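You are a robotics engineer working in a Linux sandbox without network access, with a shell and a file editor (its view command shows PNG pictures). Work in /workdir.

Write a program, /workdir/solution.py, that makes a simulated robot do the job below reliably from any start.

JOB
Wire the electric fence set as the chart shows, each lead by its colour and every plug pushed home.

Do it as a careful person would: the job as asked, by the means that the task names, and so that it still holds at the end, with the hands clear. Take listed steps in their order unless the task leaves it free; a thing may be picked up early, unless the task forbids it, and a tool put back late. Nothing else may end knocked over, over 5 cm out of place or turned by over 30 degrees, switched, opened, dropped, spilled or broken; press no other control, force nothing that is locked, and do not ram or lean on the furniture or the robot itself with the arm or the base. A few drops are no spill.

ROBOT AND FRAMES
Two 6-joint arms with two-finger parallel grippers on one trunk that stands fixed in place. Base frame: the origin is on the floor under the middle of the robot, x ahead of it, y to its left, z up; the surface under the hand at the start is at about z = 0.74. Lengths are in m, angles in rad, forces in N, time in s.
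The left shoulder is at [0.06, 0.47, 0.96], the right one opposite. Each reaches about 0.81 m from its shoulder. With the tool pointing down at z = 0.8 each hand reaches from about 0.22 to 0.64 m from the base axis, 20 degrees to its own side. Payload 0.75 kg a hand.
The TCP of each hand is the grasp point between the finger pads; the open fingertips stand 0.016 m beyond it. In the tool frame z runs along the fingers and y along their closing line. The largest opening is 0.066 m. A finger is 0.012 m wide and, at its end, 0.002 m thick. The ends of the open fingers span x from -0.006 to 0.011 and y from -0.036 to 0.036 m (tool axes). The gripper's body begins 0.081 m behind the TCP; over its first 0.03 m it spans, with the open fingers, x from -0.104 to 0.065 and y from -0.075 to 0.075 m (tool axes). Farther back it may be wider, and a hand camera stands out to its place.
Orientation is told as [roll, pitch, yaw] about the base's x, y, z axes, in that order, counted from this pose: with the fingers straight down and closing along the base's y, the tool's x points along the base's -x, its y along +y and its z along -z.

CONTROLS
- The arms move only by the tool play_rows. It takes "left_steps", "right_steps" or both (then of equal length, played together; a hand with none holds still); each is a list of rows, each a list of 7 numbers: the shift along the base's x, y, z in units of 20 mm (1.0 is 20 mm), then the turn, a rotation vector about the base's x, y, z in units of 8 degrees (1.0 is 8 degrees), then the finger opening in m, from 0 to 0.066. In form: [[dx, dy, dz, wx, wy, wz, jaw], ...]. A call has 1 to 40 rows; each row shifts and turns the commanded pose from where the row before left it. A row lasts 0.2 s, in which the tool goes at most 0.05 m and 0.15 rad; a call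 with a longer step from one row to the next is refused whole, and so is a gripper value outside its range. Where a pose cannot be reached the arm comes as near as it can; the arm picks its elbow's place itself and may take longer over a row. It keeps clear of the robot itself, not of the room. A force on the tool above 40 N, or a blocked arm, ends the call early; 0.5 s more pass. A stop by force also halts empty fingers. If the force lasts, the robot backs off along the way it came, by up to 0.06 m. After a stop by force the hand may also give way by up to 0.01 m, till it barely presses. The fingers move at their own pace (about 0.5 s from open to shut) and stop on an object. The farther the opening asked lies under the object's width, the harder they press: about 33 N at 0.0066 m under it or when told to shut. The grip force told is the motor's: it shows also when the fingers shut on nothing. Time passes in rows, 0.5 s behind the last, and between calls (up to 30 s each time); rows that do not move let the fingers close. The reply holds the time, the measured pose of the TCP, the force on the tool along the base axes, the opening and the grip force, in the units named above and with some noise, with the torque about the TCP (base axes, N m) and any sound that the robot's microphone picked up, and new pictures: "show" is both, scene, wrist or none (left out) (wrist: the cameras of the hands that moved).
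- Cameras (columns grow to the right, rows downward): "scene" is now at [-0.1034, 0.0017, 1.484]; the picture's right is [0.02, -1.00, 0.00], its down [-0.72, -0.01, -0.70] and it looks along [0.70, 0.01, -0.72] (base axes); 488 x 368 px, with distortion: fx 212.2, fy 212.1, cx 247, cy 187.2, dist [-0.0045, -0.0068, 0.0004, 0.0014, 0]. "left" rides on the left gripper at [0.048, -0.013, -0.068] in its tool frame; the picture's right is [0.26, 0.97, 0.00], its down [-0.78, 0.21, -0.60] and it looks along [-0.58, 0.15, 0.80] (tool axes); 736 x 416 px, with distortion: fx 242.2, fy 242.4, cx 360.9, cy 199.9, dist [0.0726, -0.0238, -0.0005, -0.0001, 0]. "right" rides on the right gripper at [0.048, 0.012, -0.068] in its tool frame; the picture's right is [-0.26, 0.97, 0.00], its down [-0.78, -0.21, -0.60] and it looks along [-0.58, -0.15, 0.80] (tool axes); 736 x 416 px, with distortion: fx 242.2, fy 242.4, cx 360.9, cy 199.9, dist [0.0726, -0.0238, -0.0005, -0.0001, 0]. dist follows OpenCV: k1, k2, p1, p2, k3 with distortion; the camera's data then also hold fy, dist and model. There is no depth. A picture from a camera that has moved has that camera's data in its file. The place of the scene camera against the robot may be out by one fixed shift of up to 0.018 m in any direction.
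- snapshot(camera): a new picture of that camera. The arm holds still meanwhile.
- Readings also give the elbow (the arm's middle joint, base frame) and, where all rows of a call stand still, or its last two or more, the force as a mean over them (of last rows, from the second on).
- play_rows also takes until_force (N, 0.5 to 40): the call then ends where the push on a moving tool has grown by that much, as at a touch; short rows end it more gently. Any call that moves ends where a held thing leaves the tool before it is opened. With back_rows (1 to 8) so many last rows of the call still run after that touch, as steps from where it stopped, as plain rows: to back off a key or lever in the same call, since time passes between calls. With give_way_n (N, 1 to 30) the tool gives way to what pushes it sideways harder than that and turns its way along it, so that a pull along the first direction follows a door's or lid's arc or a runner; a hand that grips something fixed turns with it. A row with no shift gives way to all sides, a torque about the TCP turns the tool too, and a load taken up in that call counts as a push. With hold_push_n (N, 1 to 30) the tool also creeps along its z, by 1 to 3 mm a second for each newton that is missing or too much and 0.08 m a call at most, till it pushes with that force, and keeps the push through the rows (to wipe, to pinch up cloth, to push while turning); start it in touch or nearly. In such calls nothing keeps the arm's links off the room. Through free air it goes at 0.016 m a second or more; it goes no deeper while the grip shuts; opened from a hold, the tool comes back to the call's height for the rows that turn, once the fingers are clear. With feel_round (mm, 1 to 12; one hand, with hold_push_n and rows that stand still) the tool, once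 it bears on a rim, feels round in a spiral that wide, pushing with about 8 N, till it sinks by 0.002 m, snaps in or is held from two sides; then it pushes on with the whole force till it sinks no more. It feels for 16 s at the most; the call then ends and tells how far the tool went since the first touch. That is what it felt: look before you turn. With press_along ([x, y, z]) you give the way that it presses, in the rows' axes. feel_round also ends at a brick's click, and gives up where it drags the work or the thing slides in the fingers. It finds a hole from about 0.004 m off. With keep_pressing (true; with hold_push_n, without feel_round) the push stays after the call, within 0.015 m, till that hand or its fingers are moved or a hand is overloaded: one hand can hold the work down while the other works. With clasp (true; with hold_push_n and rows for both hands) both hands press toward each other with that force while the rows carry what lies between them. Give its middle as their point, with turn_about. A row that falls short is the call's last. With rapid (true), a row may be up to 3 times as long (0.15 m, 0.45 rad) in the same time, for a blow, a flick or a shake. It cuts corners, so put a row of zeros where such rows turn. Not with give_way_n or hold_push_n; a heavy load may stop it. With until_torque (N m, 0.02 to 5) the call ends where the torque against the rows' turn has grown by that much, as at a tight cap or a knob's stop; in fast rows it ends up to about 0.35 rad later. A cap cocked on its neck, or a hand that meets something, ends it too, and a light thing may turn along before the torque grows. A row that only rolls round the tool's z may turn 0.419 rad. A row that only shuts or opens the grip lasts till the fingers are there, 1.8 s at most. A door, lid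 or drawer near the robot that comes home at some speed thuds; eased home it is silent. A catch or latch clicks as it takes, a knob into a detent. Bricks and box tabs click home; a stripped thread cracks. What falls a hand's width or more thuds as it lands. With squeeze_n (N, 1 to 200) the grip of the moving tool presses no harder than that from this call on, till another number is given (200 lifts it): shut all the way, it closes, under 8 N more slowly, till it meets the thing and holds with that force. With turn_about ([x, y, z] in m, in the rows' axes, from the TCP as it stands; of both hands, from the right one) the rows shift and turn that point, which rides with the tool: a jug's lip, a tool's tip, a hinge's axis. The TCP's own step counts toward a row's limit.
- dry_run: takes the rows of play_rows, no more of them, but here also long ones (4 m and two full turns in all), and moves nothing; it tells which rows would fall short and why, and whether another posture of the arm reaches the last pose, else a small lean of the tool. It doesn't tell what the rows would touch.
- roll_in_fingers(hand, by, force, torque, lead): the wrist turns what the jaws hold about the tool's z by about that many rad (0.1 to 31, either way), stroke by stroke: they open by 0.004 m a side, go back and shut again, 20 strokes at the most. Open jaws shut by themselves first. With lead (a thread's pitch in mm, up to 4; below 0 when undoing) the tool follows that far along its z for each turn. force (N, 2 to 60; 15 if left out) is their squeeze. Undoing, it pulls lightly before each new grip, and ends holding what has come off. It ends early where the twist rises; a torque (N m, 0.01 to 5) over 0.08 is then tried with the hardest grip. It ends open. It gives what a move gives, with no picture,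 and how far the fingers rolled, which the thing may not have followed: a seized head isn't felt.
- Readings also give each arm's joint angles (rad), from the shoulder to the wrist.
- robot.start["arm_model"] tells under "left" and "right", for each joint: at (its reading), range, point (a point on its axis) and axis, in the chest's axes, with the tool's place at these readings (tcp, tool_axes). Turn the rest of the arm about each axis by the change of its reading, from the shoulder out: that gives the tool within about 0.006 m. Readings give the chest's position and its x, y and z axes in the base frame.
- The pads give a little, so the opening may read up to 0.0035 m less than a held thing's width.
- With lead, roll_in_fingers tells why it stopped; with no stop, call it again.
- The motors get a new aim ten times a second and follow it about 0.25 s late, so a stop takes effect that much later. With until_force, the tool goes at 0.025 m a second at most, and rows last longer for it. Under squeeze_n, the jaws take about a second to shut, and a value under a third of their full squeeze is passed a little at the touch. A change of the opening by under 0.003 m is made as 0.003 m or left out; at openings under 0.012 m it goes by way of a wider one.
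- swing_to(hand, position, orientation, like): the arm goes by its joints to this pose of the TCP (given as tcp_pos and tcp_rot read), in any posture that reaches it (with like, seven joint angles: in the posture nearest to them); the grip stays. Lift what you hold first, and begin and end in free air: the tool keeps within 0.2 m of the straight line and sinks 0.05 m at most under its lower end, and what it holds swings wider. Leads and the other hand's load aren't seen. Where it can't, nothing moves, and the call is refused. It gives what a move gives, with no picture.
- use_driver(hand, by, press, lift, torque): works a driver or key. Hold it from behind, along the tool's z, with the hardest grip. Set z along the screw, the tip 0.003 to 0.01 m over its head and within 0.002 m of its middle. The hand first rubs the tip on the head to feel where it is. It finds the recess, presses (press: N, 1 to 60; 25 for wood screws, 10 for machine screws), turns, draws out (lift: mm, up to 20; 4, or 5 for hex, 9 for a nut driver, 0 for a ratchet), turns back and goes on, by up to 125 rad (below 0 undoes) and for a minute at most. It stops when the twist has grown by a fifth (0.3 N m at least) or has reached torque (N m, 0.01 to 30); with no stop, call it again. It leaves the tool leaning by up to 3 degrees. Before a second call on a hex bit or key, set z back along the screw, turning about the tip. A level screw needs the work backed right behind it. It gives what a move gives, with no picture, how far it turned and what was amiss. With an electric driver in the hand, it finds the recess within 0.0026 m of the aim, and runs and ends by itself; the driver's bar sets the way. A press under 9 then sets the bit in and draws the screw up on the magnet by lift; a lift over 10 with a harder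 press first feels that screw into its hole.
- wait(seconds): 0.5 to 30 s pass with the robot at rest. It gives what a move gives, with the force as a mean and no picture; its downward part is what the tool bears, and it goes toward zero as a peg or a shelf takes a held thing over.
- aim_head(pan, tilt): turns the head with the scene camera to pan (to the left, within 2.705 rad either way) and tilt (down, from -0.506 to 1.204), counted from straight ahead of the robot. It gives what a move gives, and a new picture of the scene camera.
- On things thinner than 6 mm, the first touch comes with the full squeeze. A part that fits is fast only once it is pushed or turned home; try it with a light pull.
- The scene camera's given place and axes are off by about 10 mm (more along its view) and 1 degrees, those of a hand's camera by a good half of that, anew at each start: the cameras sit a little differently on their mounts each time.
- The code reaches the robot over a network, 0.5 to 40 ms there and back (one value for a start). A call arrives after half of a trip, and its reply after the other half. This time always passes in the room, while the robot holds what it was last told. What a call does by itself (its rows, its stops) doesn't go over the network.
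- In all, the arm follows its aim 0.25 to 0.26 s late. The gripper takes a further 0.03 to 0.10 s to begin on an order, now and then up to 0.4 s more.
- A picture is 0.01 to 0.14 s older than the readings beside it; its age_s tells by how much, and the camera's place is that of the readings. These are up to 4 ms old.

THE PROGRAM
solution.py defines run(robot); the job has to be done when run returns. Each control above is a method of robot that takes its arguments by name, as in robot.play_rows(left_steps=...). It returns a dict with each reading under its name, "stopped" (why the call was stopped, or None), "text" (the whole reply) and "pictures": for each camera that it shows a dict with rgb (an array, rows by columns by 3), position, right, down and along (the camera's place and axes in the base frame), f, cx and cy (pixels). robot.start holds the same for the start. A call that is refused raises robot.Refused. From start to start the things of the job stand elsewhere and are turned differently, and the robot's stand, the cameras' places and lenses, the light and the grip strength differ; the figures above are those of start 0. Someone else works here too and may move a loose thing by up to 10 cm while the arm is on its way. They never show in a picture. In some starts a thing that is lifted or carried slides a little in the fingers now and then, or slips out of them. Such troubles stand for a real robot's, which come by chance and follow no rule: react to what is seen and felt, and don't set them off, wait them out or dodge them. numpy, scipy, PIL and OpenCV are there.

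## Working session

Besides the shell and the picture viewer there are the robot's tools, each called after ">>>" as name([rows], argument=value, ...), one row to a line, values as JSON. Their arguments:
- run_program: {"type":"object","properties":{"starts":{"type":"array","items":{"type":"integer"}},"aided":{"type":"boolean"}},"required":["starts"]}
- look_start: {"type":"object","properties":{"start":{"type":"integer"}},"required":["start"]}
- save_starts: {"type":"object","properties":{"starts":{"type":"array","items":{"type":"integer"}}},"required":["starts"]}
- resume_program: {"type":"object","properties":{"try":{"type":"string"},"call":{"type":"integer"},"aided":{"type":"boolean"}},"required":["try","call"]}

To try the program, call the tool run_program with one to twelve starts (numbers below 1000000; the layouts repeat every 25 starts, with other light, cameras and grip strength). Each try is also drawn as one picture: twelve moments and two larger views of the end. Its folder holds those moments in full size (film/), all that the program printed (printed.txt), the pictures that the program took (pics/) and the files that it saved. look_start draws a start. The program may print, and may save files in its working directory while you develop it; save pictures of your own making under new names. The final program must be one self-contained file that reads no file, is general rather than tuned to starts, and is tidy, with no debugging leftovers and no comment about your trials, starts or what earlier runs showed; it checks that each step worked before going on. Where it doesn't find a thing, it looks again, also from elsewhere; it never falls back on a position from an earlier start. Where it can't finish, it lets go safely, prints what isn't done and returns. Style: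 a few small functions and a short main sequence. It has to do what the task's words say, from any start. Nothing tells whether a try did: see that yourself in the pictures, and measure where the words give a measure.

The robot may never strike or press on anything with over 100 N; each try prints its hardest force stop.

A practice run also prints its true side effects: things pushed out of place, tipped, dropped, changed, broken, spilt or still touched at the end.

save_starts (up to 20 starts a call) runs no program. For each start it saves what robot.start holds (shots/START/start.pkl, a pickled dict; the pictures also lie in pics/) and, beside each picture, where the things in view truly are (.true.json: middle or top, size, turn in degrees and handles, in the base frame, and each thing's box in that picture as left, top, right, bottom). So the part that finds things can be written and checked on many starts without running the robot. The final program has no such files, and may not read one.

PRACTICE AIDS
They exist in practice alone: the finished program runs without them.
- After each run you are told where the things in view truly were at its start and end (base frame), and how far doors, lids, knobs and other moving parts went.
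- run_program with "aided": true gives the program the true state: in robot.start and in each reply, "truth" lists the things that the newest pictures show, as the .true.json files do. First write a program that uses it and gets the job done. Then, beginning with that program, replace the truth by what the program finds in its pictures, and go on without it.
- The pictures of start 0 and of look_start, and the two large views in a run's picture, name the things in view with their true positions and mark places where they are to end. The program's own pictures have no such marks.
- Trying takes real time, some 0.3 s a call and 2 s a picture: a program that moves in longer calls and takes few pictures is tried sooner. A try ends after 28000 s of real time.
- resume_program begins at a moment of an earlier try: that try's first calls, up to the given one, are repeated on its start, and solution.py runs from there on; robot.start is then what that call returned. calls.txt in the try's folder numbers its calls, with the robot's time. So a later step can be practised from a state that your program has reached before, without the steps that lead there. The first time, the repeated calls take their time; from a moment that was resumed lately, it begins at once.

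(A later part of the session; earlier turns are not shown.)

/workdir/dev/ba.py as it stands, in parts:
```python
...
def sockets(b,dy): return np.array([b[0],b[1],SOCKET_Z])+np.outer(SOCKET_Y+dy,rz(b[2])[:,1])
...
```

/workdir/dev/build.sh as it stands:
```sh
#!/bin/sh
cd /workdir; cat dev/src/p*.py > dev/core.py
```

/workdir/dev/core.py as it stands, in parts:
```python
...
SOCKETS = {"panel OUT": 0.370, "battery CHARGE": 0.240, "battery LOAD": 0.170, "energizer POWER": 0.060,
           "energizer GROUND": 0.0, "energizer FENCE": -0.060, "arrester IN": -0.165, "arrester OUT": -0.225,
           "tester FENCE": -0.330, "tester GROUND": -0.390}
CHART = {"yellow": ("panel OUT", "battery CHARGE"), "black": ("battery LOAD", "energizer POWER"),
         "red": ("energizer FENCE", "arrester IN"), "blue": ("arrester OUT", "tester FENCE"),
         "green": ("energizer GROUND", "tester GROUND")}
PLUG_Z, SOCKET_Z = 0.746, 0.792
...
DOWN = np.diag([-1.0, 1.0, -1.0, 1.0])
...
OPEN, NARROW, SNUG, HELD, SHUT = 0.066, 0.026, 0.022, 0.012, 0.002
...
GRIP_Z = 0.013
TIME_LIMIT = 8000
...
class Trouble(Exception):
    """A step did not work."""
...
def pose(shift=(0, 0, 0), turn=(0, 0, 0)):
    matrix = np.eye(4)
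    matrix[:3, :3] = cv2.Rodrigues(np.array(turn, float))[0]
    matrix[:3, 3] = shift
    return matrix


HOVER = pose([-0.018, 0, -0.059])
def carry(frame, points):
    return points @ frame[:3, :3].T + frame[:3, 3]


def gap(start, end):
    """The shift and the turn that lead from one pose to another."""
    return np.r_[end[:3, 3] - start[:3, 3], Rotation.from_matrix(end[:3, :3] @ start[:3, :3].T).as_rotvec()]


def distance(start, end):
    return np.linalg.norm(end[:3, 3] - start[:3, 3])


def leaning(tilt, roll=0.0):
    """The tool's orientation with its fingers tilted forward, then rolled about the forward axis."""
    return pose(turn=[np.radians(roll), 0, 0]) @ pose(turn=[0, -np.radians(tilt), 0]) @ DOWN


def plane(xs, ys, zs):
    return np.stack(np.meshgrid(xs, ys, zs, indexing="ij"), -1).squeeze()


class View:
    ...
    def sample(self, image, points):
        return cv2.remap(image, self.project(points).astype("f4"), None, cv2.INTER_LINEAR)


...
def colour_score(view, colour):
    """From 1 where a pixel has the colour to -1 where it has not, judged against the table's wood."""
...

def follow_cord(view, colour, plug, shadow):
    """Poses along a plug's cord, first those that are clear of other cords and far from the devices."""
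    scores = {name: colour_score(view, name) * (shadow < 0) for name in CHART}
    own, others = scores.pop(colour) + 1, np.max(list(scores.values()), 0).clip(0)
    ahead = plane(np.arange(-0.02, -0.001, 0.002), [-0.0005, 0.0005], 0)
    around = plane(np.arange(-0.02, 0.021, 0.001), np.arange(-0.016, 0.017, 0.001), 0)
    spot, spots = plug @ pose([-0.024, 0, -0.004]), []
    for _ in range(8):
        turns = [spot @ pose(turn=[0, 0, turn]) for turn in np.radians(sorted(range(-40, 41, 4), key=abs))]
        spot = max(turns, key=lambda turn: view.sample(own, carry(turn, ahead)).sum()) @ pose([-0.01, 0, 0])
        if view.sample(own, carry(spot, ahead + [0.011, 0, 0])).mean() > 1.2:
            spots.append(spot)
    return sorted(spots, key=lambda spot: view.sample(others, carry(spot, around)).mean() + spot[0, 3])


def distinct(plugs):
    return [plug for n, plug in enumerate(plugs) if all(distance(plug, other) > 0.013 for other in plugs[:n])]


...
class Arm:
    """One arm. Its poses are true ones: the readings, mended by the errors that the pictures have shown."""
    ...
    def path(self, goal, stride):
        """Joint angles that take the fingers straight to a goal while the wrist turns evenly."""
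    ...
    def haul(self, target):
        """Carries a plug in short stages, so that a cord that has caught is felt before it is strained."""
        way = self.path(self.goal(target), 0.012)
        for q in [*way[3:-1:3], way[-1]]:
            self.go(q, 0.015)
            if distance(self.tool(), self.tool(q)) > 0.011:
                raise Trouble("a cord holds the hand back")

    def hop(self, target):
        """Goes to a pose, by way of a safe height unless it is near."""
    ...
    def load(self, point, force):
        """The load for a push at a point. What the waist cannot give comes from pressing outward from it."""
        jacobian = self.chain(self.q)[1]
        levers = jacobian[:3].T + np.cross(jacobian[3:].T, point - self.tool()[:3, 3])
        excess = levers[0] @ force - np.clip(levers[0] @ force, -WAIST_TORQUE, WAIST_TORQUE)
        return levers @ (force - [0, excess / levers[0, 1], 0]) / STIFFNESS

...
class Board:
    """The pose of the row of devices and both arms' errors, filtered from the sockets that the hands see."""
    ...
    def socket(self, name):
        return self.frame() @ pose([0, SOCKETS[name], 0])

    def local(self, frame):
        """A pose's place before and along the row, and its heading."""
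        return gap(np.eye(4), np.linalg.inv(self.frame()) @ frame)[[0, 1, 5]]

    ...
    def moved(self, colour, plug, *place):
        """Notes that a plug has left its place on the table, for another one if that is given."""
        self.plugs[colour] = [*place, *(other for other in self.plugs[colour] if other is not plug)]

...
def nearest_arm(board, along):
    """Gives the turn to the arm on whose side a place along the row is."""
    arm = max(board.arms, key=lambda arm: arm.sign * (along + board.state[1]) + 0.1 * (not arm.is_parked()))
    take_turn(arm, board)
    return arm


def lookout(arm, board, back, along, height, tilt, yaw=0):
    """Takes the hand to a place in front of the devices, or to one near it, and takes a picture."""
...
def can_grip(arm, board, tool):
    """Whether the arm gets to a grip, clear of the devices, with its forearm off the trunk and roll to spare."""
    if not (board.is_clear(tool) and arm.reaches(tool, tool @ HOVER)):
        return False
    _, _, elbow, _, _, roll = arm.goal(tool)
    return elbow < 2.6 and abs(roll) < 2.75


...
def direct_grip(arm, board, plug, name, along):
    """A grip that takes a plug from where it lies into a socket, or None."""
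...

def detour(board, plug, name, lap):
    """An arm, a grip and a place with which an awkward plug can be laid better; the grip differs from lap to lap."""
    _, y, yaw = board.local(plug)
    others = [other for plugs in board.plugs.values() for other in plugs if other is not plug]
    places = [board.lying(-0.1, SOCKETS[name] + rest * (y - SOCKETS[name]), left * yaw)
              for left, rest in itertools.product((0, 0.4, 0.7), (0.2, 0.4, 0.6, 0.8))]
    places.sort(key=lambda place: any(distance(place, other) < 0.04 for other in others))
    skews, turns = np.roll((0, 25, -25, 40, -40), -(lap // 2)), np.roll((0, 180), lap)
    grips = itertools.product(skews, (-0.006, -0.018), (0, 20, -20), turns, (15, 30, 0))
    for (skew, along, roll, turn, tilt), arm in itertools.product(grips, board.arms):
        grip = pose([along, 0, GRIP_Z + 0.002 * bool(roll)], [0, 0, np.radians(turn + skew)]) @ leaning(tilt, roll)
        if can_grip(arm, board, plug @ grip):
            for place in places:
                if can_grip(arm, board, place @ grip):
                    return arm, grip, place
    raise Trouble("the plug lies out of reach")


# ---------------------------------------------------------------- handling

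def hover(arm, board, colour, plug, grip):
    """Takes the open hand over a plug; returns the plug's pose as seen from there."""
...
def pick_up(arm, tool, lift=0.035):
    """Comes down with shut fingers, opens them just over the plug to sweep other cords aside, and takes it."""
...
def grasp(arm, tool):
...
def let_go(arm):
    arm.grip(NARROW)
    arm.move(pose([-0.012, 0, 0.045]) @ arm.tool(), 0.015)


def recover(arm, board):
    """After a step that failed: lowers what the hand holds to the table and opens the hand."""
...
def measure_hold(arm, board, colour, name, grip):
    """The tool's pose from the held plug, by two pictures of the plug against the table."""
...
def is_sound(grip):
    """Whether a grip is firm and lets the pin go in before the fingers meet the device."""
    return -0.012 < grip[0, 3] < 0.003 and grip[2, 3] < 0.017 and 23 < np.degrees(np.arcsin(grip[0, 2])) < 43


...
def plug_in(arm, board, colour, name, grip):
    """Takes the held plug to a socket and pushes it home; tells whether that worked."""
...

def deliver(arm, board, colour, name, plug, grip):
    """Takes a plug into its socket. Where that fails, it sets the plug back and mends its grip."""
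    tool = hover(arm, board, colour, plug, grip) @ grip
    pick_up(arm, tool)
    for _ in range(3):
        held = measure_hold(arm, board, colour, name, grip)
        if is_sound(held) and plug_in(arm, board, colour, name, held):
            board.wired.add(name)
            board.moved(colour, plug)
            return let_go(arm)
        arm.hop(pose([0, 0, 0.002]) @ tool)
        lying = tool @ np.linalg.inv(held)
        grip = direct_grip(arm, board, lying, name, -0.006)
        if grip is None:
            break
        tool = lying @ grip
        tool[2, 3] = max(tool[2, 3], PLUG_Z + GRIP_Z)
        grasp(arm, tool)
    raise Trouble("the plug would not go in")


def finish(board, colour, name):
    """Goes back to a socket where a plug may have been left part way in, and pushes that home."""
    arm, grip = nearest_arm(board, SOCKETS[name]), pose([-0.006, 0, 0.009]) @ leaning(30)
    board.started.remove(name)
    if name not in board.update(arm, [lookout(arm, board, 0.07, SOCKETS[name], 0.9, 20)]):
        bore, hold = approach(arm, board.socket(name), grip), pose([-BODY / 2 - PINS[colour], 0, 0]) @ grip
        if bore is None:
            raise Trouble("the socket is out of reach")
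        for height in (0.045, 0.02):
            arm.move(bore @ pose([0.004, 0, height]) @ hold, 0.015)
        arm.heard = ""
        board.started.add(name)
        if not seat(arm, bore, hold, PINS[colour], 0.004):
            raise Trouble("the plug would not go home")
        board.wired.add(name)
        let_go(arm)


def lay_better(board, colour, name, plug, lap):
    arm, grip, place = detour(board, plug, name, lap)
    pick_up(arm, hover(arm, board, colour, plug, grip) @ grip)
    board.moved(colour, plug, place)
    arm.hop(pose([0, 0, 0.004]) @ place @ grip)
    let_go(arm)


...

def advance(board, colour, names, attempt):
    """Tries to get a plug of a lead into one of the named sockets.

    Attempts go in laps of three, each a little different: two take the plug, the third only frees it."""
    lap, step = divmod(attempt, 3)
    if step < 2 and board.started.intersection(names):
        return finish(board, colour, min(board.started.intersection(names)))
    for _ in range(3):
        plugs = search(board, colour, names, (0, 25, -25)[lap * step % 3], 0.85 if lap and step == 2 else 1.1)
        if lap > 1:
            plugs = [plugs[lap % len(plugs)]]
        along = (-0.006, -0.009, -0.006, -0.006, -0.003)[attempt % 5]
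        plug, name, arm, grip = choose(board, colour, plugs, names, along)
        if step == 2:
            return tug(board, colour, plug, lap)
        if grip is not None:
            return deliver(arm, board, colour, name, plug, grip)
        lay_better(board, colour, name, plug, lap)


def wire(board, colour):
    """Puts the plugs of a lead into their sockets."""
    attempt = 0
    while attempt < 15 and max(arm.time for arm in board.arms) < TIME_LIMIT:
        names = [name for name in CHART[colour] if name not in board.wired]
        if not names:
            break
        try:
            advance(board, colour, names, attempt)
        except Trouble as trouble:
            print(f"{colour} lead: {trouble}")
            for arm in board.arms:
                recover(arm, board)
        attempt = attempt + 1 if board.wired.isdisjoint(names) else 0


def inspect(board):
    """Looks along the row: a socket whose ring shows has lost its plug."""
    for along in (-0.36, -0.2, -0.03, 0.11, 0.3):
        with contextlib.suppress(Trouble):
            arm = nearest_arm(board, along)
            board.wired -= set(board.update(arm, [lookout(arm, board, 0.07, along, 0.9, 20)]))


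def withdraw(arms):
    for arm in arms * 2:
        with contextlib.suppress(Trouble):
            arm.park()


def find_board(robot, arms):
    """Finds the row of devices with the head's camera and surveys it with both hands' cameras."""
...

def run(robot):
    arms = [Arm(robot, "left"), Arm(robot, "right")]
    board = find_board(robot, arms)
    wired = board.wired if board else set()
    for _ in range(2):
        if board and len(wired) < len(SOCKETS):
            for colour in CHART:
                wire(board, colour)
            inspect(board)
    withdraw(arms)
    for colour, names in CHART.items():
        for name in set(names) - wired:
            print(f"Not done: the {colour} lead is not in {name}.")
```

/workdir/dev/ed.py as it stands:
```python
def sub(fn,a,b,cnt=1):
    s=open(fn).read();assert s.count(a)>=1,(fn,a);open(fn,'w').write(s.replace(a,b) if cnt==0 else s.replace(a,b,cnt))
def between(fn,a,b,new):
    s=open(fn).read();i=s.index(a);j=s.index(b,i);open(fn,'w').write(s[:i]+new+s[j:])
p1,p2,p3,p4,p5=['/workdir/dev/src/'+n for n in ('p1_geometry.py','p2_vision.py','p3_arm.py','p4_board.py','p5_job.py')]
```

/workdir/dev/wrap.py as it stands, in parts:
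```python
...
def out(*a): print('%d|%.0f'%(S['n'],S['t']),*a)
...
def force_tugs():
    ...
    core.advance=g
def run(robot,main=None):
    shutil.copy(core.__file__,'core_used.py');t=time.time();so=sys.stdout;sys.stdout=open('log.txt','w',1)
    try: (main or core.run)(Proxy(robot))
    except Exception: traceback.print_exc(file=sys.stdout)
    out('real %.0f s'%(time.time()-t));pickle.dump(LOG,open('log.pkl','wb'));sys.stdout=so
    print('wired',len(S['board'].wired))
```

```bash
cd /workdir/dev; python3 - <<'E'
from ed import *
between(p5,'def detour(board, plug, name, lap):','# ---------------------------------------------------------------- handling','''def free_places(board, plug, name):
    """Places to lay a plug at on the way to its socket, first those that are clear of other plugs."""
    _, y, yaw = board.local(plug)
    others = [other @ pose([back, 0, 0]) for plugs in board.plugs.values() for other in plugs if other is not plug
              for back in (0, -0.04)]
    places = [board.lying(-0.11, SOCKETS[name] + rest * (y - SOCKETS[name]), left * yaw)
              for left, rest in itertools.product((0, 0.4, 0.7), (0, 0.2, 0.4, 0.6, 0.8))]
    return sorted(places, key=lambda place: any(distance(place, other) < 0.035 for other in others))


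def clearance(board, colour, along):
    """How far a place along the row is from the loose leads of other colours; negative between their plugs."""
    spans = [[board.local(plug)[1] for plug in plugs] for other, plugs in board.plugs.items() if other != colour]
    return min([max(min(span) - along, along - max(span)) for span in spans if span] + [0.04])


def detour(board, plug, places, lap):
    """An arm and a grip that take a plug to one of the places, and that place; the grip differs from lap to lap."""
    skews, turns = np.roll((0, 25, -25, 40, -40), -(lap // 2)), np.roll((0, 180), lap)
    grips = itertools.product(skews, (-0.006, -0.018), (0, 20, -20), turns, (15, 30, 0))
    for (skew, along, roll, turn, tilt), arm in itertools.product(grips, board.arms):
        grip = pose([along, 0, GRIP_Z + 0.002 * bool(roll)], [0, 0, np.radians(turn + skew)]) @ leaning(tilt, roll)
        if can_grip(arm, board, plug @ grip):
            for place in places:
                if can_grip(arm, board, place @ grip):
                    return arm, grip, place
    raise Trouble("the plug lies out of reach")


''')
between(p5,'def deliver(','def finish(','''def deliver(arm, board, colour, name, plug, grip):
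    """Takes a plug into its socket. Where that fails, it sets the plug down near the socket and mends its grip."""
    place = next((place for place in free_places(board, plug, name) if can_grip(arm, board, place @ grip)), plug)
    pick_up(arm, hover(arm, board, colour, plug, grip) @ grip)
    board.moved(colour, plug, place)
    tool = place @ grip
    for _ in range(3):
        held = measure_hold(arm, board, colour, name, grip)
        if is_sound(held) and plug_in(arm, board, colour, name, held):
            board.wired.add(name)
            board.moved(colour, place)
            return let_go(arm)
        arm.hop(pose([0, 0, 0.002]) @ tool)
        lying = tool @ np.linalg.inv(held)
        if lying[2, 0] > 0:  # A raised pin sinks back to the table, whereas the cord may keep a raised tail up.
            lying = board.lying(*board.local(lying))
        grip = direct_grip(arm, board, lying, name, -0.006)
        if grip is None:
            break
        tool = lying @ grip
        tool[2, 3] = max(tool[2, 3], PLUG_Z + GRIP_Z)
        grasp(arm, tool)
    raise Trouble("the plug would not go in")


''')
between(p5,'def lay_better(','def advance(','''def lay(board, colour, plug, places, lap=0):
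    """Takes a plug to one of the places."""
    arm, grip, place = detour(board, plug, places, lap)
    pick_up(arm, hover(arm, board, colour, plug, grip) @ grip)
    board.moved(colour, plug, place)
    arm.hop(pose([0, 0, 0.004]) @ place @ grip)
    let_go(arm)


def lay_aside(board, colour):
    """Takes a lead's plugs out from between those of other leads, which would else be wound round its cord."""
    for name, end in zip(CHART[colour], (max, min)):
        along = max(SOCKETS[name] + np.arange(0, 0.06, 0.005), key=lambda y: clearance(board, colour, y))
        if len(board.plugs[colour]) > 1 and clearance(board, colour, along) > 0.03:
            plug = end(board.plugs[colour], key=lambda plug: board.local(plug)[1])
            if clearance(board, colour, board.local(plug)[1]) < 0.015:
                lay(board, colour, plug, [board.lying(-0.09, along)])


def pull_cord(arm, board, start, spots, lap):
    """Grips a cord at one of the spots and draws it away from its start; returns the shift, or None."""
    swerves = np.roll((0, 0.9, -0.9), -(lap // 3))
    for length, spot, swerve, turn in itertools.product((0.075, 0.045), spots, swerves, (0, np.pi)):
        tool, back = spot @ pose([0, 0, 0.014], [0, 0, turn]) @ DOWN, board.local(spot)[0]
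        way = carry(pose(turn=[0, 0, swerve]), gap(start, spot)[:3]) * length / distance(start, spot)
        way = pose([np.clip(back + way[0], -0.23, -0.08) - back, way[1], 0])
        if distance(tool, way @ tool) > 0.04 and can_grip(arm, board, tool) and can_grip(arm, board, way @ tool):
            arm.hop(tool @ HOVER)
            pick_up(arm, tool, 0.01)
            arm.haul(pose([0, 0, 0.01]) @ way @ tool)
            let_go(arm)
            return way
    return None


def tug(board, colour, plug, lap):
    """Draws a plug out from under other things by a free stretch of its cord, a farther one from lap to lap."""
    start = plug @ pose([-0.024, 0, -0.004])
    for stretch in range(3):
        x, y, _ = board.local(start @ pose([-0.036, 0, 0]))
        arm = nearest_arm(board, y)
        spots, end = follow_cord(lookout(arm, board, 0.02 - x, y, 0.91, 0), colour, start, arm.shadows[NARROW])
        way = pull_cord(arm, board, start, spots, lap) if stretch >= lap % 3 else None
        if way is not None:
            return board.moved(colour, plug, way @ plug)
        start = end
    raise Trouble("no free stretch of the cord is in reach")


''')
sub(p5,"        lay_better(board, colour, name, plug, lap)\n","        lay(board, colour, plug, free_places(board, plug, name), lap)\n")
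between(p5,'def wire(','def inspect(','''def safely(step, board, colour, *arguments):
    """Does a step on a lead; where it fails, says why and frees the hands."""
    try:
        step(board, colour, *arguments)
    except Trouble as trouble:
        print(f"{colour} lead: {trouble}")
        for arm in board.arms:
            recover(arm, board)


def wire(board, colour):
    """Puts the plugs of a lead into their sockets."""
    attempt = 0
    while attempt < 15 and max(arm.time for arm in board.arms) < TIME_LIMIT:
        names = [name for name in CHART[colour] if name not in board.wired]
        if not names:
            break
        safely(advance, board, colour, names, attempt)
        attempt = attempt + 1 if board.wired.isdisjoint(names) else 0


''')
between(p5,'def run(robot):','    withdraw(arms)\n    for colour, names','''def wire_all(board):
    """Clears the long green lead off the others, wires all in the chart's order, and makes good what is amiss."""
    for _ in range(2):
        safely(lay_aside, board, "green")
    for _ in range(2):
        if len(board.wired) < len(SOCKETS):
            for colour in CHART:
                wire(board, colour)
            inspect(board)
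    return board.wired


def run(robot):
    arms = [Arm(robot, "left"), Arm(robot, "right")]
    board = find_board(robot, arms)
    wired = wire_all(board) if board else set()
''')
between(p2,'def follow_cord(','def distinct(','''def follow_cord(view, colour, spot, shadow):
    """Poses along a stretch of cord, first those clear of other cords and far from the devices; and its end."""
    scores = {name: colour_score(view, name) * (shadow < 0) for name in CHART}
    own, others = scores.pop(colour) + 1, np.max(list(scores.values()), 0).clip(0)
    ahead = plane(np.arange(-0.02, -0.001, 0.002), [-0.0005, 0.0005], 0)
    around = plane(np.arange(-0.02, 0.021, 0.001), np.arange(-0.016, 0.017, 0.001), 0)
    spots = []
    for _ in range(8):
        turns = [spot @ pose(turn=[0, 0, turn]) for turn in np.radians(sorted(range(-40, 41, 4), key=abs))]
        spot = max(turns, key=lambda turn: view.sample(own, carry(turn, ahead)).sum()) @ pose([-0.01, 0, 0])
        if view.sample(own, carry(spot, ahead + [0.011, 0, 0])).mean() > 1.2:
            spots.append(spot)
    end = spots[-1] if spots else spot
    return sorted(spots, key=lambda spot: view.sample(others, carry(spot, around)).mean() + spot[0, 3]), end


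''')
E
sh build.sh; awk 'length>120' core.py; python3 - <<'E'
from dbg import *
import core
class Rb: start=pickle.load(open('/workdir/shots/3/start.pkl','rb'))
arms=[Arm(Rb,'left'),Arm(Rb,'right')]
S=pickle.load(open('survey.pkl','rb'))
for k,(b0,P) in sorted(S.items(),key=lambda kv:int(kv[0].split('start')[1])%25):
    b=Board(arms,b0);b.plugs={c:list(p) for c,p in P.items()};o=[]
    def lay(board,colour,plug,places,lap=0):
        a,g,pl=detour(board,plug,places,lap);o.append('%s %s->%s'%(a.side[0],(b.local(plug)*1e3)[:2].round(),(b.local(pl)*1e3)[:2].round()));board.moved(colour,plug,pl)
    core.lay=lay
    for _ in range(2): core.lay_aside(b,'green')
    if o: print('L%d'%(int(k.split('start')[1])%25),*o)
E
```

```text
L14 l [-123.  142.]->[-90.  45.]
L14 l [-123.  141.]->[-90.  45.]
L14 l [-123.  140.]->[-90.  45.]
L14 l [-123.  140.]->[-90.  45.]
L14 l [-123.  140.]->[-90.  45.]
L21 l [-113.  136.]->[-90.  45.] r [ -76. -232.]->[ -90. -390.]
L21 l [-114.  136.]->[-90.  45.] r [ -75. -233.]->[ -90. -390.]
L21 l [-114.  136.]->[-90.  50.] r [ -73. -232.]->[ -90. -390.]
L21 l [-112.  134.]->[-90.  50.] r [ -76. -233.]->[ -90. -390.]
L21 l [-113.  135.]->[-90.  45.] r [ -75. -232.]->[ -90. -390.]
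L21 l [-113.  134.]->[-90.  50.] r [ -73. -233.]->[ -90. -390.]
L22 l [-170.  148.]->[-90.  10.] r [ -53. -204.]->[ -90. -390.]
L22 l [-170.  149.]->[-90.  15.] r [ -52. -202.]->[ -90. -390.]
L22 l [-173.  158.]->[-90.  15.] r [ -54. -201.]->[ -90. -390.]
```

```bash
cd /workdir/dev; python3 - <<'E'
from ed import *
between(p5,'def lay_aside(','def pull_cord(','''def lay_aside(board, colour, name):
    """Takes a socket's plug out from between those of another lead, which would else get wound round its cord."""
    along = max(SOCKETS[name] + np.arange(0, 0.06, 0.005), key=lambda y: clearance(board, colour, y))
    if len(board.plugs[colour]) > 1 and clearance(board, colour, along) > 0.03:
        plug = min(board.plugs[colour], key=lambda plug: abs(board.local(plug)[1] - SOCKETS[name]))
        if clearance(board, colour, board.local(plug)[1]) < 0.015:
            lay(board, colour, plug, [board.lying(-0.09, along)])


''')
sub(p5,'''    for _ in range(2):
        safely(lay_aside, board, "green")
''','''    for name in CHART["green"] * 2:
        safely(lay_aside, board, "green", name)
''')
sub('wrap.py','def run(robot,main=None):','''def force_regrips():
    f=core.is_sound;d=core.deliver;st=dict(first=False);done=set()
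    def g(arm,b,colour,name,*a):
        st['first']=name not in done;done.add(name);return d(arm,b,colour,name,*a)
    def h(grip):
        if sys._getframe(1).f_code.co_name=='deliver' and st['first']: st['first']=False;out('   FORCED',S['held']);return False
        return f(grip)
    core.deliver=g;core.is_sound=h
def run(robot,main=None):''')
E
sh build.sh; awk 'length>120' core.py; cd ..; cp -r dev/src dev/src_029; cat > solution.py <<'E'
import sys,os;sys.path.insert(0,'/workdir/dev')
from wrap import run,force_tugs,force_regrips
import wrap
def run(robot):
    here=os.getcwd();print(here[-24:])
    if here.endswith(('start26','start30')): force_regrips()
    if here.endswith(('start27','start31')): force_tugs()
    wrap.run(robot)
E
python3 -c "import solution"; grep -n "cwd\|core_used" -r dev/wrap.py | head -3; ls runs/028_start47 | head -20
```

```text
83:    shutil.copy(core.__file__,'core_used.py');t=time.time();so=sys.stdout;sys.stdout=open('log.txt','w',1)
calls.txt
core_used.py
film
film.png
log.pkl
log.txt
pics
printed.txt
solution.py
```

>>> run_program(starts=[97,122,147,171,196,139,164,143,26,30,27,31])

```text
start 97: the program ran to its end; ended at 1208 s after 778 calls; force stops 0; side effects: none; picture: runs/029_start97/film.png
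truly, at the start (base frame, m): yellow lead middle [0.392, 0.149, 0.743]; yellow plug middle [0.486, 0.185, 0.746], turned -96.0 degrees; yellow plug middle [0.476, 0.092, 0.746], turned -96.0 degrees; black lead middle [0.37, 0.312, 0.743]; black plug middle [0.465, 0.35, 0.746], turned -96.0 degrees; black plug middle [0.455, 0.257, 0.746], turned -96.0 degrees; red lead middle [0.384, -0.2, 0.743]; red plug middle [0.476, -0.152, 0.746], turned -89.0 degrees; red plug middle [0.477, -0.246, 0.746], turned -89.0 degrees; blue lead middle [0.376, -0.024, 0.743]; blue plug middle [0.48, -0.022, 0.746], turned -116.0 degrees; blue plug middle [0.438, -0.107, 0.746], turned -116.0 degrees; green lead middle [0.301, -0.068, 0.743]; green plug middle [0.382, 0.16, 0.747], turned -72.0 degrees; green plug middle [0.498, -0.188, 0.746], turned -68.0 degrees
truly, at the end (base frame, m): yellow lead middle [0.463, 0.331, 0.773]; yellow plug middle [0.535, 0.25, 0.792], turned -91.0 degrees; yellow plug middle [0.534, 0.38, 0.793], turned -90.0 degrees; black lead middle [0.495, 0.095, 0.767]; black plug middle [0.535, 0.07, 0.792], turned -91.0 degrees; black plug middle [0.536, 0.18, 0.792], turned -89.0 degrees; red lead middle [0.496, -0.073, 0.767]; red plug middle [0.538, -0.155, 0.792], turned -91.0 degrees; red plug middle [0.538, -0.05, 0.792], turned -90.0 degrees; blue lead middle [0.472, -0.291, 0.769]; blue plug middle [0.537, -0.32, 0.792], turned -90.0 degrees; blue plug middle [0.538, -0.215, 0.792], turned -90.0 degrees; green lead middle [0.395, -0.186, 0.757]; green plug middle [0.537, 0.01, 0.792], turned -88.0 degrees; green plug middle [0.538, -0.38, 0.792], turned -90.0 degrees; tall standard middle [0.525, -0.821, 0.826], turned -90.0 degrees
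workdir/runs/029_start97
wired 10

start 122: the program ran to its end; ended at 1209 s after 798 calls; force stops 1, the hardest at 40 N; side effects: none; picture: runs/029_start122/film.png
truly, at the start (base frame, m): yellow lead middle [0.392, 0.149, 0.743]; yellow plug middle [0.486, 0.185, 0.746], turned -96.0 degrees; yellow plug middle [0.476, 0.092, 0.746], turned -96.0 degrees; black lead middle [0.37, 0.312, 0.743]; black plug middle [0.465, 0.35, 0.746], turned -96.0 degrees; black plug middle [0.455, 0.257, 0.746], turned -96.0 degrees; red lead middle [0.384, -0.2, 0.743]; red plug middle [0.476, -0.152, 0.746], turned -89.0 degrees; red plug middle [0.477, -0.246, 0.746], turned -89.0 degrees; blue lead middle [0.376, -0.024, 0.743]; blue plug middle [0.48, -0.022, 0.746], turned -116.0 degrees; blue plug middle [0.438, -0.107, 0.746], turned -116.0 degrees; green lead middle [0.301, -0.068, 0.743]; green plug middle [0.382, 0.16, 0.747], turned -72.0 degrees; green plug middle [0.498, -0.188, 0.746], turned -68.0 degrees
truly, at the end (base frame, m): yellow lead middle [0.462, 0.331, 0.773]; yellow plug middle [0.536, 0.25, 0.792], turned -91.0 degrees; yellow plug middle [0.535, 0.38, 0.793], turned -90.0 degrees; black lead middle [0.498, 0.095, 0.768]; black plug middle [0.535, 0.07, 0.793], turned -89.0 degrees; black plug middle [0.536, 0.18, 0.792], turned -88.0 degrees; red lead middle [0.485, -0.073, 0.767]; red plug middle [0.537, -0.155, 0.792], turned -91.0 degrees; red plug middle [0.538, -0.05, 0.792], turned -90.0 degrees; blue lead middle [0.473, -0.292, 0.769]; blue plug middle [0.538, -0.32, 0.792], turned -91.0 degrees; blue plug middle [0.537, -0.215, 0.792], turned -89.0 degrees; green lead middle [0.396, -0.186, 0.756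]; green plug middle [0.538, 0.01, 0.792], turned -89.0 degrees; green plug middle [0.538, -0.38, 0.792], turned -90.0 degrees; tall standard middle [0.525, -0.821, 0.826], turned -90.0 degrees
orkdir/runs/029_start122
wired 10

start 147: the program ran to its end; ended at 1216 s after 790 calls; force stops 0; side effects: none; picture: runs/029_start147/film.png
truly, at the start (base frame, m): yellow lead middle [0.392, 0.149, 0.743]; yellow plug middle [0.487, 0.185, 0.746], turned -96.0 degrees; yellow plug middle [0.476, 0.092, 0.746], turned -96.0 degrees; black lead middle [0.37, 0.312, 0.743]; black plug middle [0.465, 0.35, 0.746], turned -96.0 degrees; black plug middle [0.456, 0.257, 0.746], turned -96.0 degrees; red lead middle [0.384, -0.2, 0.743]; red plug middle [0.476, -0.152, 0.746], turned -89.0 degrees; red plug middle [0.477, -0.246, 0.746], turned -89.0 degrees; blue lead middle [0.376, -0.024, 0.743]; blue plug middle [0.48, -0.022, 0.746], turned -116.0 degrees; blue plug middle [0.438, -0.107, 0.746], turned -116.0 degrees; green lead middle [0.301, -0.068, 0.743]; green plug middle [0.382, 0.16, 0.747], turned -72.0 degrees; green plug middle [0.498, -0.188, 0.746], turned -68.0 degrees
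truly, at the end (base frame, m): yellow lead middle [0.464, 0.331, 0.773]; yellow plug middle [0.536, 0.25, 0.792], turned -91.0 degrees; yellow plug middle [0.535, 0.38, 0.793], turned -90.0 degrees; black lead middle [0.496, 0.095, 0.767]; black plug middle [0.536, 0.07, 0.792], turned -89.0 degrees; black plug middle [0.536, 0.18, 0.792], turned -89.0 degrees; red lead middle [0.496, -0.073, 0.767]; red plug middle [0.538, -0.155, 0.792], turned -91.0 degrees; red plug middle [0.538, -0.05, 0.792], turned -90.0 degrees; blue lead middle [0.495, -0.298, 0.767]; blue plug middle [0.538, -0.32, 0.792], turned -90.0 degrees; blue plug middle [0.538, -0.215, 0.792], turned -89.0 degrees; green lead middle [0.394, -0.185, 0.756]; green plug middle [0.538, 0.01, 0.792], turned -89.0 degrees; green plug middle [0.537, -0.38, 0.792], turned -90.0 degrees; tall standard middle [0.525, -0.821, 0.826], turned -90.0 degrees
orkdir/runs/029_start147
wired 10

start 171: the program ran to its end; ended at 1453 s after 945 calls; force stops 0; side effects: none; picture: runs/029_start171/film.png
truly, at the start (base frame, m): yellow lead middle [0.317, 0.189, 0.743]; yellow plug middle [0.424, 0.189, 0.746], turned -118.0 degrees; yellow plug middle [0.365, 0.1, 0.746], turned -120.0 degrees; black lead middle [0.343, 0.353, 0.743]; black plug middle [0.443, 0.372, 0.746], turned -107.0 degrees; black plug middle [0.415, 0.282, 0.746], turned -107.0 degrees; red lead middle [0.278, -0.179, 0.744]; red plug middle [0.377, -0.13, 0.746], turned -84.0 degrees; red plug middle [0.363, -0.212, 0.747], turned -79.0 degrees; blue lead middle [0.297, -0.059, 0.743]; blue plug middle [0.368, 0.017, 0.746], turned -70.0 degrees; blue plug middle [0.4, -0.071, 0.746], turned -70.0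 degrees; green lead middle [0.257, -0.053, 0.743]; green plug middle [0.388, 0.147, 0.747], turned -81.0 degrees; green plug middle [0.427, -0.221, 0.746], turned -82.0 degrees
truly, at the end (base frame, m): yellow lead middle [0.423, 0.341, 0.794]; yellow plug middle [0.485, 0.251, 0.792], turned -93.0 degrees; yellow plug middle [0.485, 0.38, 0.793], turned -91.0 degrees; black lead middle [0.409, 0.112, 0.787]; black plug middle [0.484, 0.07, 0.792], turned -91.0 degrees; black plug middle [0.486, 0.18, 0.792], turned -89.0 degrees; red lead middle [0.415, -0.138, 0.791]; red plug middle [0.488, -0.05, 0.792], turned -89.0 degrees; red plug middle [0.488, -0.155, 0.792], turned -90.0 degrees; blue lead middle [0.421, -0.239, 0.787]; blue plug middle [0.488, -0.32, 0.792], turned -90.0 degrees; blue plug middle [0.488, -0.215, 0.792], turned -90.0 degrees; green lead middle [0.38, -0.173, 0.768]; tall standard middle [0.475, -0.821, 0.826], turned -90.0 degrees
orkdir/runs/029_start171
wired 10

start 196: the program ran to its end; ended at 1392 s after 900 calls; force stops 0; side effects: none; picture: runs/029_start196/film.png
truly, at the start (base frame, m): yellow lead middle [0.317, 0.189, 0.743]; yellow plug middle [0.424, 0.189, 0.746], turned -118.0 degrees; yellow plug middle [0.365, 0.1, 0.746], turned -120.0 degrees; black lead middle [0.343, 0.353, 0.743]; black plug middle [0.443, 0.372, 0.746], turned -107.0 degrees; black plug middle [0.415, 0.282, 0.746], turned -107.0 degrees; red lead middle [0.278, -0.179, 0.744]; red plug middle [0.377, -0.13, 0.746], turned -84.0 degrees; red plug middle [0.363, -0.212, 0.747], turned -79.0 degrees; blue lead middle [0.297, -0.059, 0.743]; blue plug middle [0.368, 0.017, 0.746], turned -70.0 degrees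; blue plug middle [0.4, -0.071, 0.746], turned -70.0 degrees; green lead middle [0.257, -0.053, 0.743]; green plug middle [0.388, 0.147, 0.747], turned -81.0 degrees; green plug middle [0.427, -0.221, 0.746], turned -82.0 degrees
truly, at the end (base frame, m): yellow lead middle [0.456, 0.339, 0.768]; yellow plug middle [0.486, 0.25, 0.792], turned -91.0 degrees; yellow plug middle [0.485, 0.38, 0.793], turned -90.0 degrees; black lead middle [0.439, 0.096, 0.768]; black plug middle [0.486, 0.07, 0.792], turned -89.0 degrees; black plug middle [0.485, 0.18, 0.792], turned -89.0 degrees; red lead middle [0.403, -0.102, 0.786]; red plug middle [0.488, -0.155, 0.792], turned -90.0 degrees; red plug middle [0.488, -0.05, 0.792], turned -89.0 degrees; blue lead middle [0.435, -0.297, 0.767]; blue plug middle [0.488, -0.32, 0.792], turned -90.0 degrees; blue plug middle [0.487, -0.215, 0.792], turned -89.0 degrees; green lead middle [0.382, -0.141, 0.769]; green plug middle [0.488, 0.01, 0.792], turned 92.0 degrees; green plug middle [0.488, -0.38, 0.792], turned 89.0 degrees; tall standard middle [0.475, -0.821, 0.826], turned -90.0 degrees
orkdir/runs/029_start196
wired 10

start 139: the program ran to its end; ended at 1225 s after 802 calls; force stops 0; side effects: none; picture: runs/029_start139/film.png
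truly, at the start (base frame, m): yellow lead middle [0.376, 0.126, 0.743]; yellow plug middle [0.477, 0.141, 0.746], turned -108.0 degrees; yellow plug middle [0.447, 0.052, 0.746], turned -108.0 degrees; black lead middle [0.382, 0.339, 0.743]; black plug middle [0.481, 0.363, 0.746], turned -104.0 degrees; black plug middle [0.458, 0.271, 0.746], turned -104.0 degrees; red lead middle [0.283, -0.128, 0.744]; red plug middle [0.378, -0.147, 0.747], turned -128.0 degrees; red plug middle [0.347, -0.206, 0.746], turned -117.0 degrees; blue lead middle [0.353, -0.125, 0.743]; blue plug middle [0.409, -0.038, 0.746], turned -61.0 degrees; blue plug middle [0.457, -0.121, 0.746], turned -59.0 degrees; green lead middle [0.285, -0.092, 0.743]; green plug middle [0.428, 0.1, 0.747], turned -88.0 degrees; green plug middle [0.428, -0.269, 0.746], turned -87.0 degrees
truly, at the end (base frame, m): yellow lead middle [0.475, 0.288, 0.772]; yellow plug middle [0.536, 0.2, 0.792], turned -91.0 degrees; yellow plug middle [0.535, 0.33, 0.793], turned -89.0 degrees; black lead middle [0.515, 0.045, 0.781]; black plug middle [0.535, 0.021, 0.792], turned -93.0 degrees; black plug middle [0.536, 0.13, 0.792], turned -89.0 degrees; red lead middle [0.465, -0.184, 0.783]; red plug middle [0.538, -0.1, 0.792], turned -89.0 degrees; red plug middle [0.538, -0.205, 0.792], turned -90.0 degrees; blue lead middle [0.471, -0.285, 0.783]; blue plug middle [0.538, -0.37, 0.792], turned -91.0 degrees; blue plug middle [0.538, -0.265, 0.792], turned -90.0 degrees; green lead middle [0.429, -0.239, 0.759]; green plug middle [0.538, -0.04, 0.792], turned -90.0 degrees; green plug middle [0.538, -0.43, 0.792], turned -90.0 degrees
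orkdir/runs/029_start139
wired 10

start 164: the program ran to its end; ended at 1256 s after 820 calls; force stops 0; side effects: none; picture: runs/029_start164/film.png
truly, at the start (base frame, m): yellow lead middle [0.376, 0.125, 0.743]; yellow plug middle [0.477, 0.141, 0.746], turned -108.0 degrees; yellow plug middle [0.447, 0.052, 0.746], turned -108.0 degrees; black lead middle [0.382, 0.339, 0.743]; black plug middle [0.481, 0.362, 0.746], turned -104.0 degrees; black plug middle [0.458, 0.271, 0.746], turned -104.0 degrees; red lead middle [0.283, -0.128, 0.744]; red plug middle [0.378, -0.147, 0.747], turned -128.0 degrees; red plug middle [0.347, -0.206, 0.746], turned -117.0 degrees; blue lead middle [0.353, -0.126, 0.743]; blue plug middle [0.409, -0.038, 0.746], turned -61.0 degrees; blue plug middle [0.457, -0.121, 0.746], turned -59.0 degrees; green lead middle [0.285, -0.092, 0.743]; green plug middle [0.428, 0.1, 0.747], turned -88.0 degrees; green plug middle [0.428, -0.269, 0.746], turned -87.0 degrees
truly, at the end (base frame, m): yellow lead middle [0.474, 0.287, 0.772]; yellow plug middle [0.536, 0.2, 0.792], turned -91.0 degrees; yellow plug middle [0.535, 0.33, 0.793], turned -90.0 degrees; black lead middle [0.512, 0.04, 0.769]; black plug middle [0.535, 0.019, 0.792], turned -86.0 degrees; black plug middle [0.535, 0.129, 0.792], turned -88.0 degrees; red lead middle [0.457, -0.147, 0.765]; red plug middle [0.538, -0.1, 0.792], turned -90.0 degrees; red plug middle [0.538, -0.205, 0.792], turned -90.0 degrees; blue lead middle [0.459, -0.329, 0.774]; blue plug middle [0.538, -0.37, 0.792], turned -90.0 degrees; blue plug middle [0.538, -0.265, 0.792], turned -90.0 degrees; green lead middle [0.422, -0.198, 0.758]; green plug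 middle [0.538, -0.04, 0.792], turned -91.0 degrees; green plug middle [0.537, -0.43, 0.792], turned -90.0 degrees
orkdir/runs/029_start164
wired 10

start 143: the program ran to its end; ended at 2066 s after 1292 calls; force stops 0; side effects: none; picture: runs/029_start143/film.png
truly, at the start (base frame, m): yellow lead middle [0.256, 0.183, 0.743]; yellow plug middle [0.35, 0.214, 0.747], turned -101.0 degrees; yellow plug middle [0.338, 0.114, 0.746], turned -106.0 degrees; black lead middle [0.27, 0.257, 0.744]; black plug middle [0.325, 0.339, 0.746], turned -63.0 degrees; black plug middle [0.375, 0.259, 0.746], turned -64.0 degrees; red lead middle [0.266, -0.21, 0.743]; red plug middle [0.364, -0.178, 0.746], turned -99.0 degrees; red plug middle [0.35, -0.271, 0.746], turned -99.0 degrees; blue lead middle [0.293, -0.091, 0.743]; blue plug middle [0.377, -0.03, 0.746], turned -81.0 degrees; blue plug middle [0.392, -0.123, 0.746], turned -81.0 degrees; green lead middle [0.24, -0.161, 0.742]; green plug middle [0.397, 0.016, 0.746], turned -93.0 degrees; green plug middle [0.377, -0.354, 0.746], turned -93.0 degrees
truly, at the end (base frame, m): yellow lead middle [0.349, 0.304, 0.794]; yellow plug middle [0.435, 0.25, 0.792], turned -91.0 degrees; yellow plug middle [0.434, 0.38, 0.792], turned 84.0 degrees; black lead middle [0.417, 0.133, 0.793]; black plug middle [0.435, 0.07, 0.792], turned -1.0 degrees; black plug middle [0.435, 0.179, 0.792], turned 81.0 degrees; red lead middle [0.398, -0.077, 0.766]; red plug middle [0.438, -0.155, 0.792], turned -90.0 degrees; red plug middle [0.437, -0.05, 0.792], turned -89.0 degrees; blue lead middle [0.367, -0.288, 0.771]; blue plug middle [0.438, -0.32, 0.792], turned -90.0 degrees; blue plug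 middle [0.438, -0.215, 0.792], turned -89.0 degrees; green lead middle [0.296, -0.19, 0.757]; green plug middle [0.437, 0.01, 0.792], turned -90.0 degrees; green plug middle [0.437, -0.38, 0.792], turned -90.0 degrees; tall standard middle [0.425, -0.821, 0.826], turned -90.0 degrees
orkdir/runs/029_start143
wired 10

start 26: the program ran to its end; ended at 1871 s after 1269 calls; force stops 0; side effects: none; picture: runs/029_start26/film.png
truly, at the start (base frame, m): yellow lead middle [0.397, 0.171, 0.743]; yellow plug middle [0.49, 0.211, 0.746], turned -94.0 degrees; yellow plug middle [0.484, 0.117, 0.746], turned -94.0 degrees; black lead middle [0.312, 0.168, 0.744]; black plug middle [0.366, 0.255, 0.746], turned -59.0 degrees; black plug middle [0.413, 0.175, 0.747], turned -59.0 degrees; red lead middle [0.311, -0.125, 0.744]; red plug middle [0.379, -0.057, 0.747], turned -77.0 degrees; red plug middle [0.421, -0.143, 0.746], turned -79.0 degrees; blue lead middle [0.39, -0.045, 0.743]; blue plug middle [0.487, -0.006, 0.746], turned -96.0 degrees; blue plug middle [0.477, -0.1, 0.746], turned -95.0 degrees; green lead middle [0.33, -0.085, 0.743]; green plug middle [0.501, 0.08, 0.746], turned -98.0 degrees; green plug middle [0.452, -0.287, 0.746], turned -98.0 degrees
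truly, at the end (base frame, m): yellow lead middle [0.506, 0.343, 0.782]; yellow plug middle [0.535, 0.25, 0.792], turned -92.0 degrees; yellow plug middle [0.536, 0.38, 0.793], turned 175.0 degrees; black lead middle [0.513, 0.092, 0.78]; black plug middle [0.535, 0.069, 0.793], turned -83.0 degrees; black plug middle [0.536, 0.18, 0.792], turned -89.0 degrees; red lead middle [0.45, -0.101, 0.769]; red plug middle [0.537, -0.05, 0.792], turned -90.0 degrees; red plug middle [0.538, -0.155, 0.792], turned -90.0 degrees; blue lead middle [0.49, -0.295, 0.768]; blue plug middle [0.537, -0.32, 0.792], turned -91.0 degrees; blue plug middle [0.538, -0.215, 0.792], turned -89.0 degrees; green lead middle [0.421, -0.155, 0.757]; green plug middle [0.538, 0.01, 0.792], turned -90.0 degrees; green plug middle [0.538, -0.38, 0.792], turned -90.0 degrees; tall standard middle [0.525, -0.821, 0.826], turned -90.0 degrees
workdir/runs/029_start26
wired 10

start 30: the program ran to its end; ended at 2104 s after 1438 calls; force stops 1, the hardest at 40 N; side effects: none; picture: runs/029_start30/film.png
truly, at the start (base frame, m): yellow lead middle [0.337, 0.164, 0.744]; yellow plug middle [0.437, 0.176, 0.746], turned -110.0 degrees; yellow plug middle [0.406, 0.087, 0.746], turned -111.0 degrees; black lead middle [0.287, 0.22, 0.743]; black plug middle [0.379, 0.263, 0.746], turned -92.0 degrees; black plug middle [0.375, 0.169, 0.746], turned -92.0 degrees; red lead middle [0.381, -0.042, 0.744]; red plug middle [0.484, -0.067, 0.746], turned -129.0 degrees; red plug middle [0.424, -0.129, 0.746], turned -121.0 degrees; blue lead middle [0.387, -0.047, 0.743]; blue plug middle [0.47, 0.013, 0.746], turned -85.0 degrees; blue plug middle [0.488, -0.089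, 0.746], turned -86.0 degrees; green lead middle [0.285, -0.15, 0.742]; green plug middle [0.424, 0.042, 0.746], turned -87.0 degrees; green plug middle [0.44, -0.328, 0.746], turned -87.0 degrees
truly, at the end (base frame, m): yellow lead middle [0.513, 0.339, 0.773]; yellow plug middle [0.535, 0.25, 0.792], turned -92.0 degrees; yellow plug middle [0.535, 0.38, 0.793], turned -91.0 degrees; black lead middle [0.507, 0.097, 0.768]; black plug middle [0.535, 0.07, 0.793], turned -90.0 degrees; black plug middle [0.535, 0.179, 0.792], turned -88.0 degrees; red lead middle [0.448, -0.098, 0.773]; red plug middle [0.538, -0.05, 0.792], turned -90.0 degrees; red plug middle [0.538, -0.155, 0.792], turned -90.0 degrees; blue lead middle [0.5, -0.305, 0.778]; blue plug middle [0.538, -0.32, 0.792], turned 36.0 degrees; blue plug middle [0.537, -0.215, 0.792], turned -90.0 degrees; green lead middle [0.395, -0.191, 0.757]; green plug middle [0.537, 0.01, 0.792], turned -90.0 degrees; green plug middle [0.538, -0.38, 0.792], turned -90.0 degrees; tall standard middle [0.525, -0.821, 0.826], turned -90.0 degrees
workdir/runs/029_start30
wired 10

start 27: the program ran to its end; ended at 2049 s after 1405 calls; force stops 1, the hardest at 40 N; side effects: none; picture: runs/029_start27/film.png
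truly, at the start (base frame, m): yellow lead middle [0.357, 0.067, 0.743]; yellow plug middle [0.433, 0.134, 0.746], turned -76.0 degrees; yellow plug middle [0.456, 0.042, 0.746], turned -76.0 degrees; black lead middle [0.372, 0.242, 0.743]; black plug middle [0.451, 0.307, 0.746], turned -78.0 degrees; black plug middle [0.47, 0.215, 0.746], turned -78.0 degrees; red lead middle [0.329, -0.211, 0.743]; red plug middle [0.425, -0.172, 0.746], turned -95.0 degrees; red plug middle [0.416, -0.266, 0.746], turned -95.0 degrees; blue lead middle [0.391, -0.15, 0.744]; blue plug middle [0.471, -0.084, 0.746], turned -77.0 degrees; blue plug middle [0.492, -0.176, 0.746], turned -77.0 degrees; green lead middle [0.311, -0.188, 0.742]; green plug middle [0.457, -0.001, 0.746], turned -89.0 degrees; green plug middle [0.461, -0.371, 0.746], turned -89.0 degrees
truly, at the end (base frame, m): yellow lead middle [0.507, 0.242, 0.77]; yellow plug middle [0.536, 0.15, 0.792], turned -91.0 degrees; yellow plug middle [0.534, 0.28, 0.792], turned -90.0 degrees; black lead middle [0.498, -0.009, 0.771]; black plug middle [0.534, -0.03, 0.792], turned -90.0 degrees; black plug middle [0.535, 0.079, 0.792], turned -88.0 degrees; red lead middle [0.451, -0.21, 0.765]; red plug middle [0.537, -0.255, 0.792], turned -90.0 degrees; blue lead middle [0.478, -0.395, 0.77]; blue plug middle [0.538, -0.42, 0.792], turned -90.0 degrees; blue plug middle [0.538, -0.315, 0.792], turned -89.0 degrees; green lead middle [0.397, -0.288, 0.757]; green plug middle [0.538, -0.09, 0.792], turned -90.0 degrees; green plug middle [0.538, -0.48, 0.792], turned -90.0 degrees
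workdir/runs/029_start27
wired 10

start 31: the program ran to its end; ended at 1723 s after 1094 calls; force stops 0; side effects: none; picture: runs/029_start31/film.png
truly, at the start (base frame, m): yellow lead middle [0.28, 0.122, 0.743]; yellow plug middle [0.355, 0.19, 0.746], turned -75.0 degrees; yellow plug middle [0.379, 0.099, 0.746], turned -75.0 degrees; black lead middle [0.335, 0.378, 0.743]; black plug middle [0.433, 0.405, 0.746], turned -103.0 degrees; black plug middle [0.413, 0.313, 0.746], turned -103.0 degrees; red lead middle [0.278, -0.063, 0.743]; red plug middle [0.377, -0.078, 0.747], turned -128.0 degrees; red plug middle [0.328, -0.159, 0.746], turned -128.0 degrees; blue lead middle [0.349, -0.098, 0.743]; blue plug middle [0.436, -0.042, 0.746], turned -84.0 degrees; blue plug middle [0.445, -0.136, 0.746], turned -84.0 degrees; green lead middle [0.275, -0.126, 0.742]; green plug middle [0.423, 0.059, 0.746], turned -87.0 degrees; green plug middle [0.425, -0.311, 0.746], turned -90.0 degrees
truly, at the end (base frame, m): yellow lead middle [0.449, 0.343, 0.77]; yellow plug middle [0.485, 0.25, 0.792], turned -92.0 degrees; yellow plug middle [0.485, 0.38, 0.793], turned -90.0 degrees; black lead middle [0.439, 0.098, 0.774]; black plug middle [0.485, 0.07, 0.792], turned -91.0 degrees; black plug middle [0.486, 0.18, 0.792], turned -89.0 degrees; red lead middle [0.402, -0.106, 0.765]; red plug middle [0.487, -0.05, 0.792], turned -90.0 degrees; red plug middle [0.488, -0.155, 0.792], turned -92.0 degrees; blue lead middle [0.428, -0.297, 0.77]; blue plug middle [0.488, -0.32, 0.792], turned -90.0 degrees; blue plug middle [0.488, -0.215, 0.792], turned -89.0 degrees; green lead middle [0.347, -0.19, 0.757]; green plug middle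 [0.488, 0.01, 0.792], turned -90.0 degrees; green plug middle [0.488, -0.38, 0.792], turned -90.0 degrees; tall standard middle [0.475, -0.821, 0.826], turned -90.0 degrees
workdir/runs/029_start31
wired 10
```

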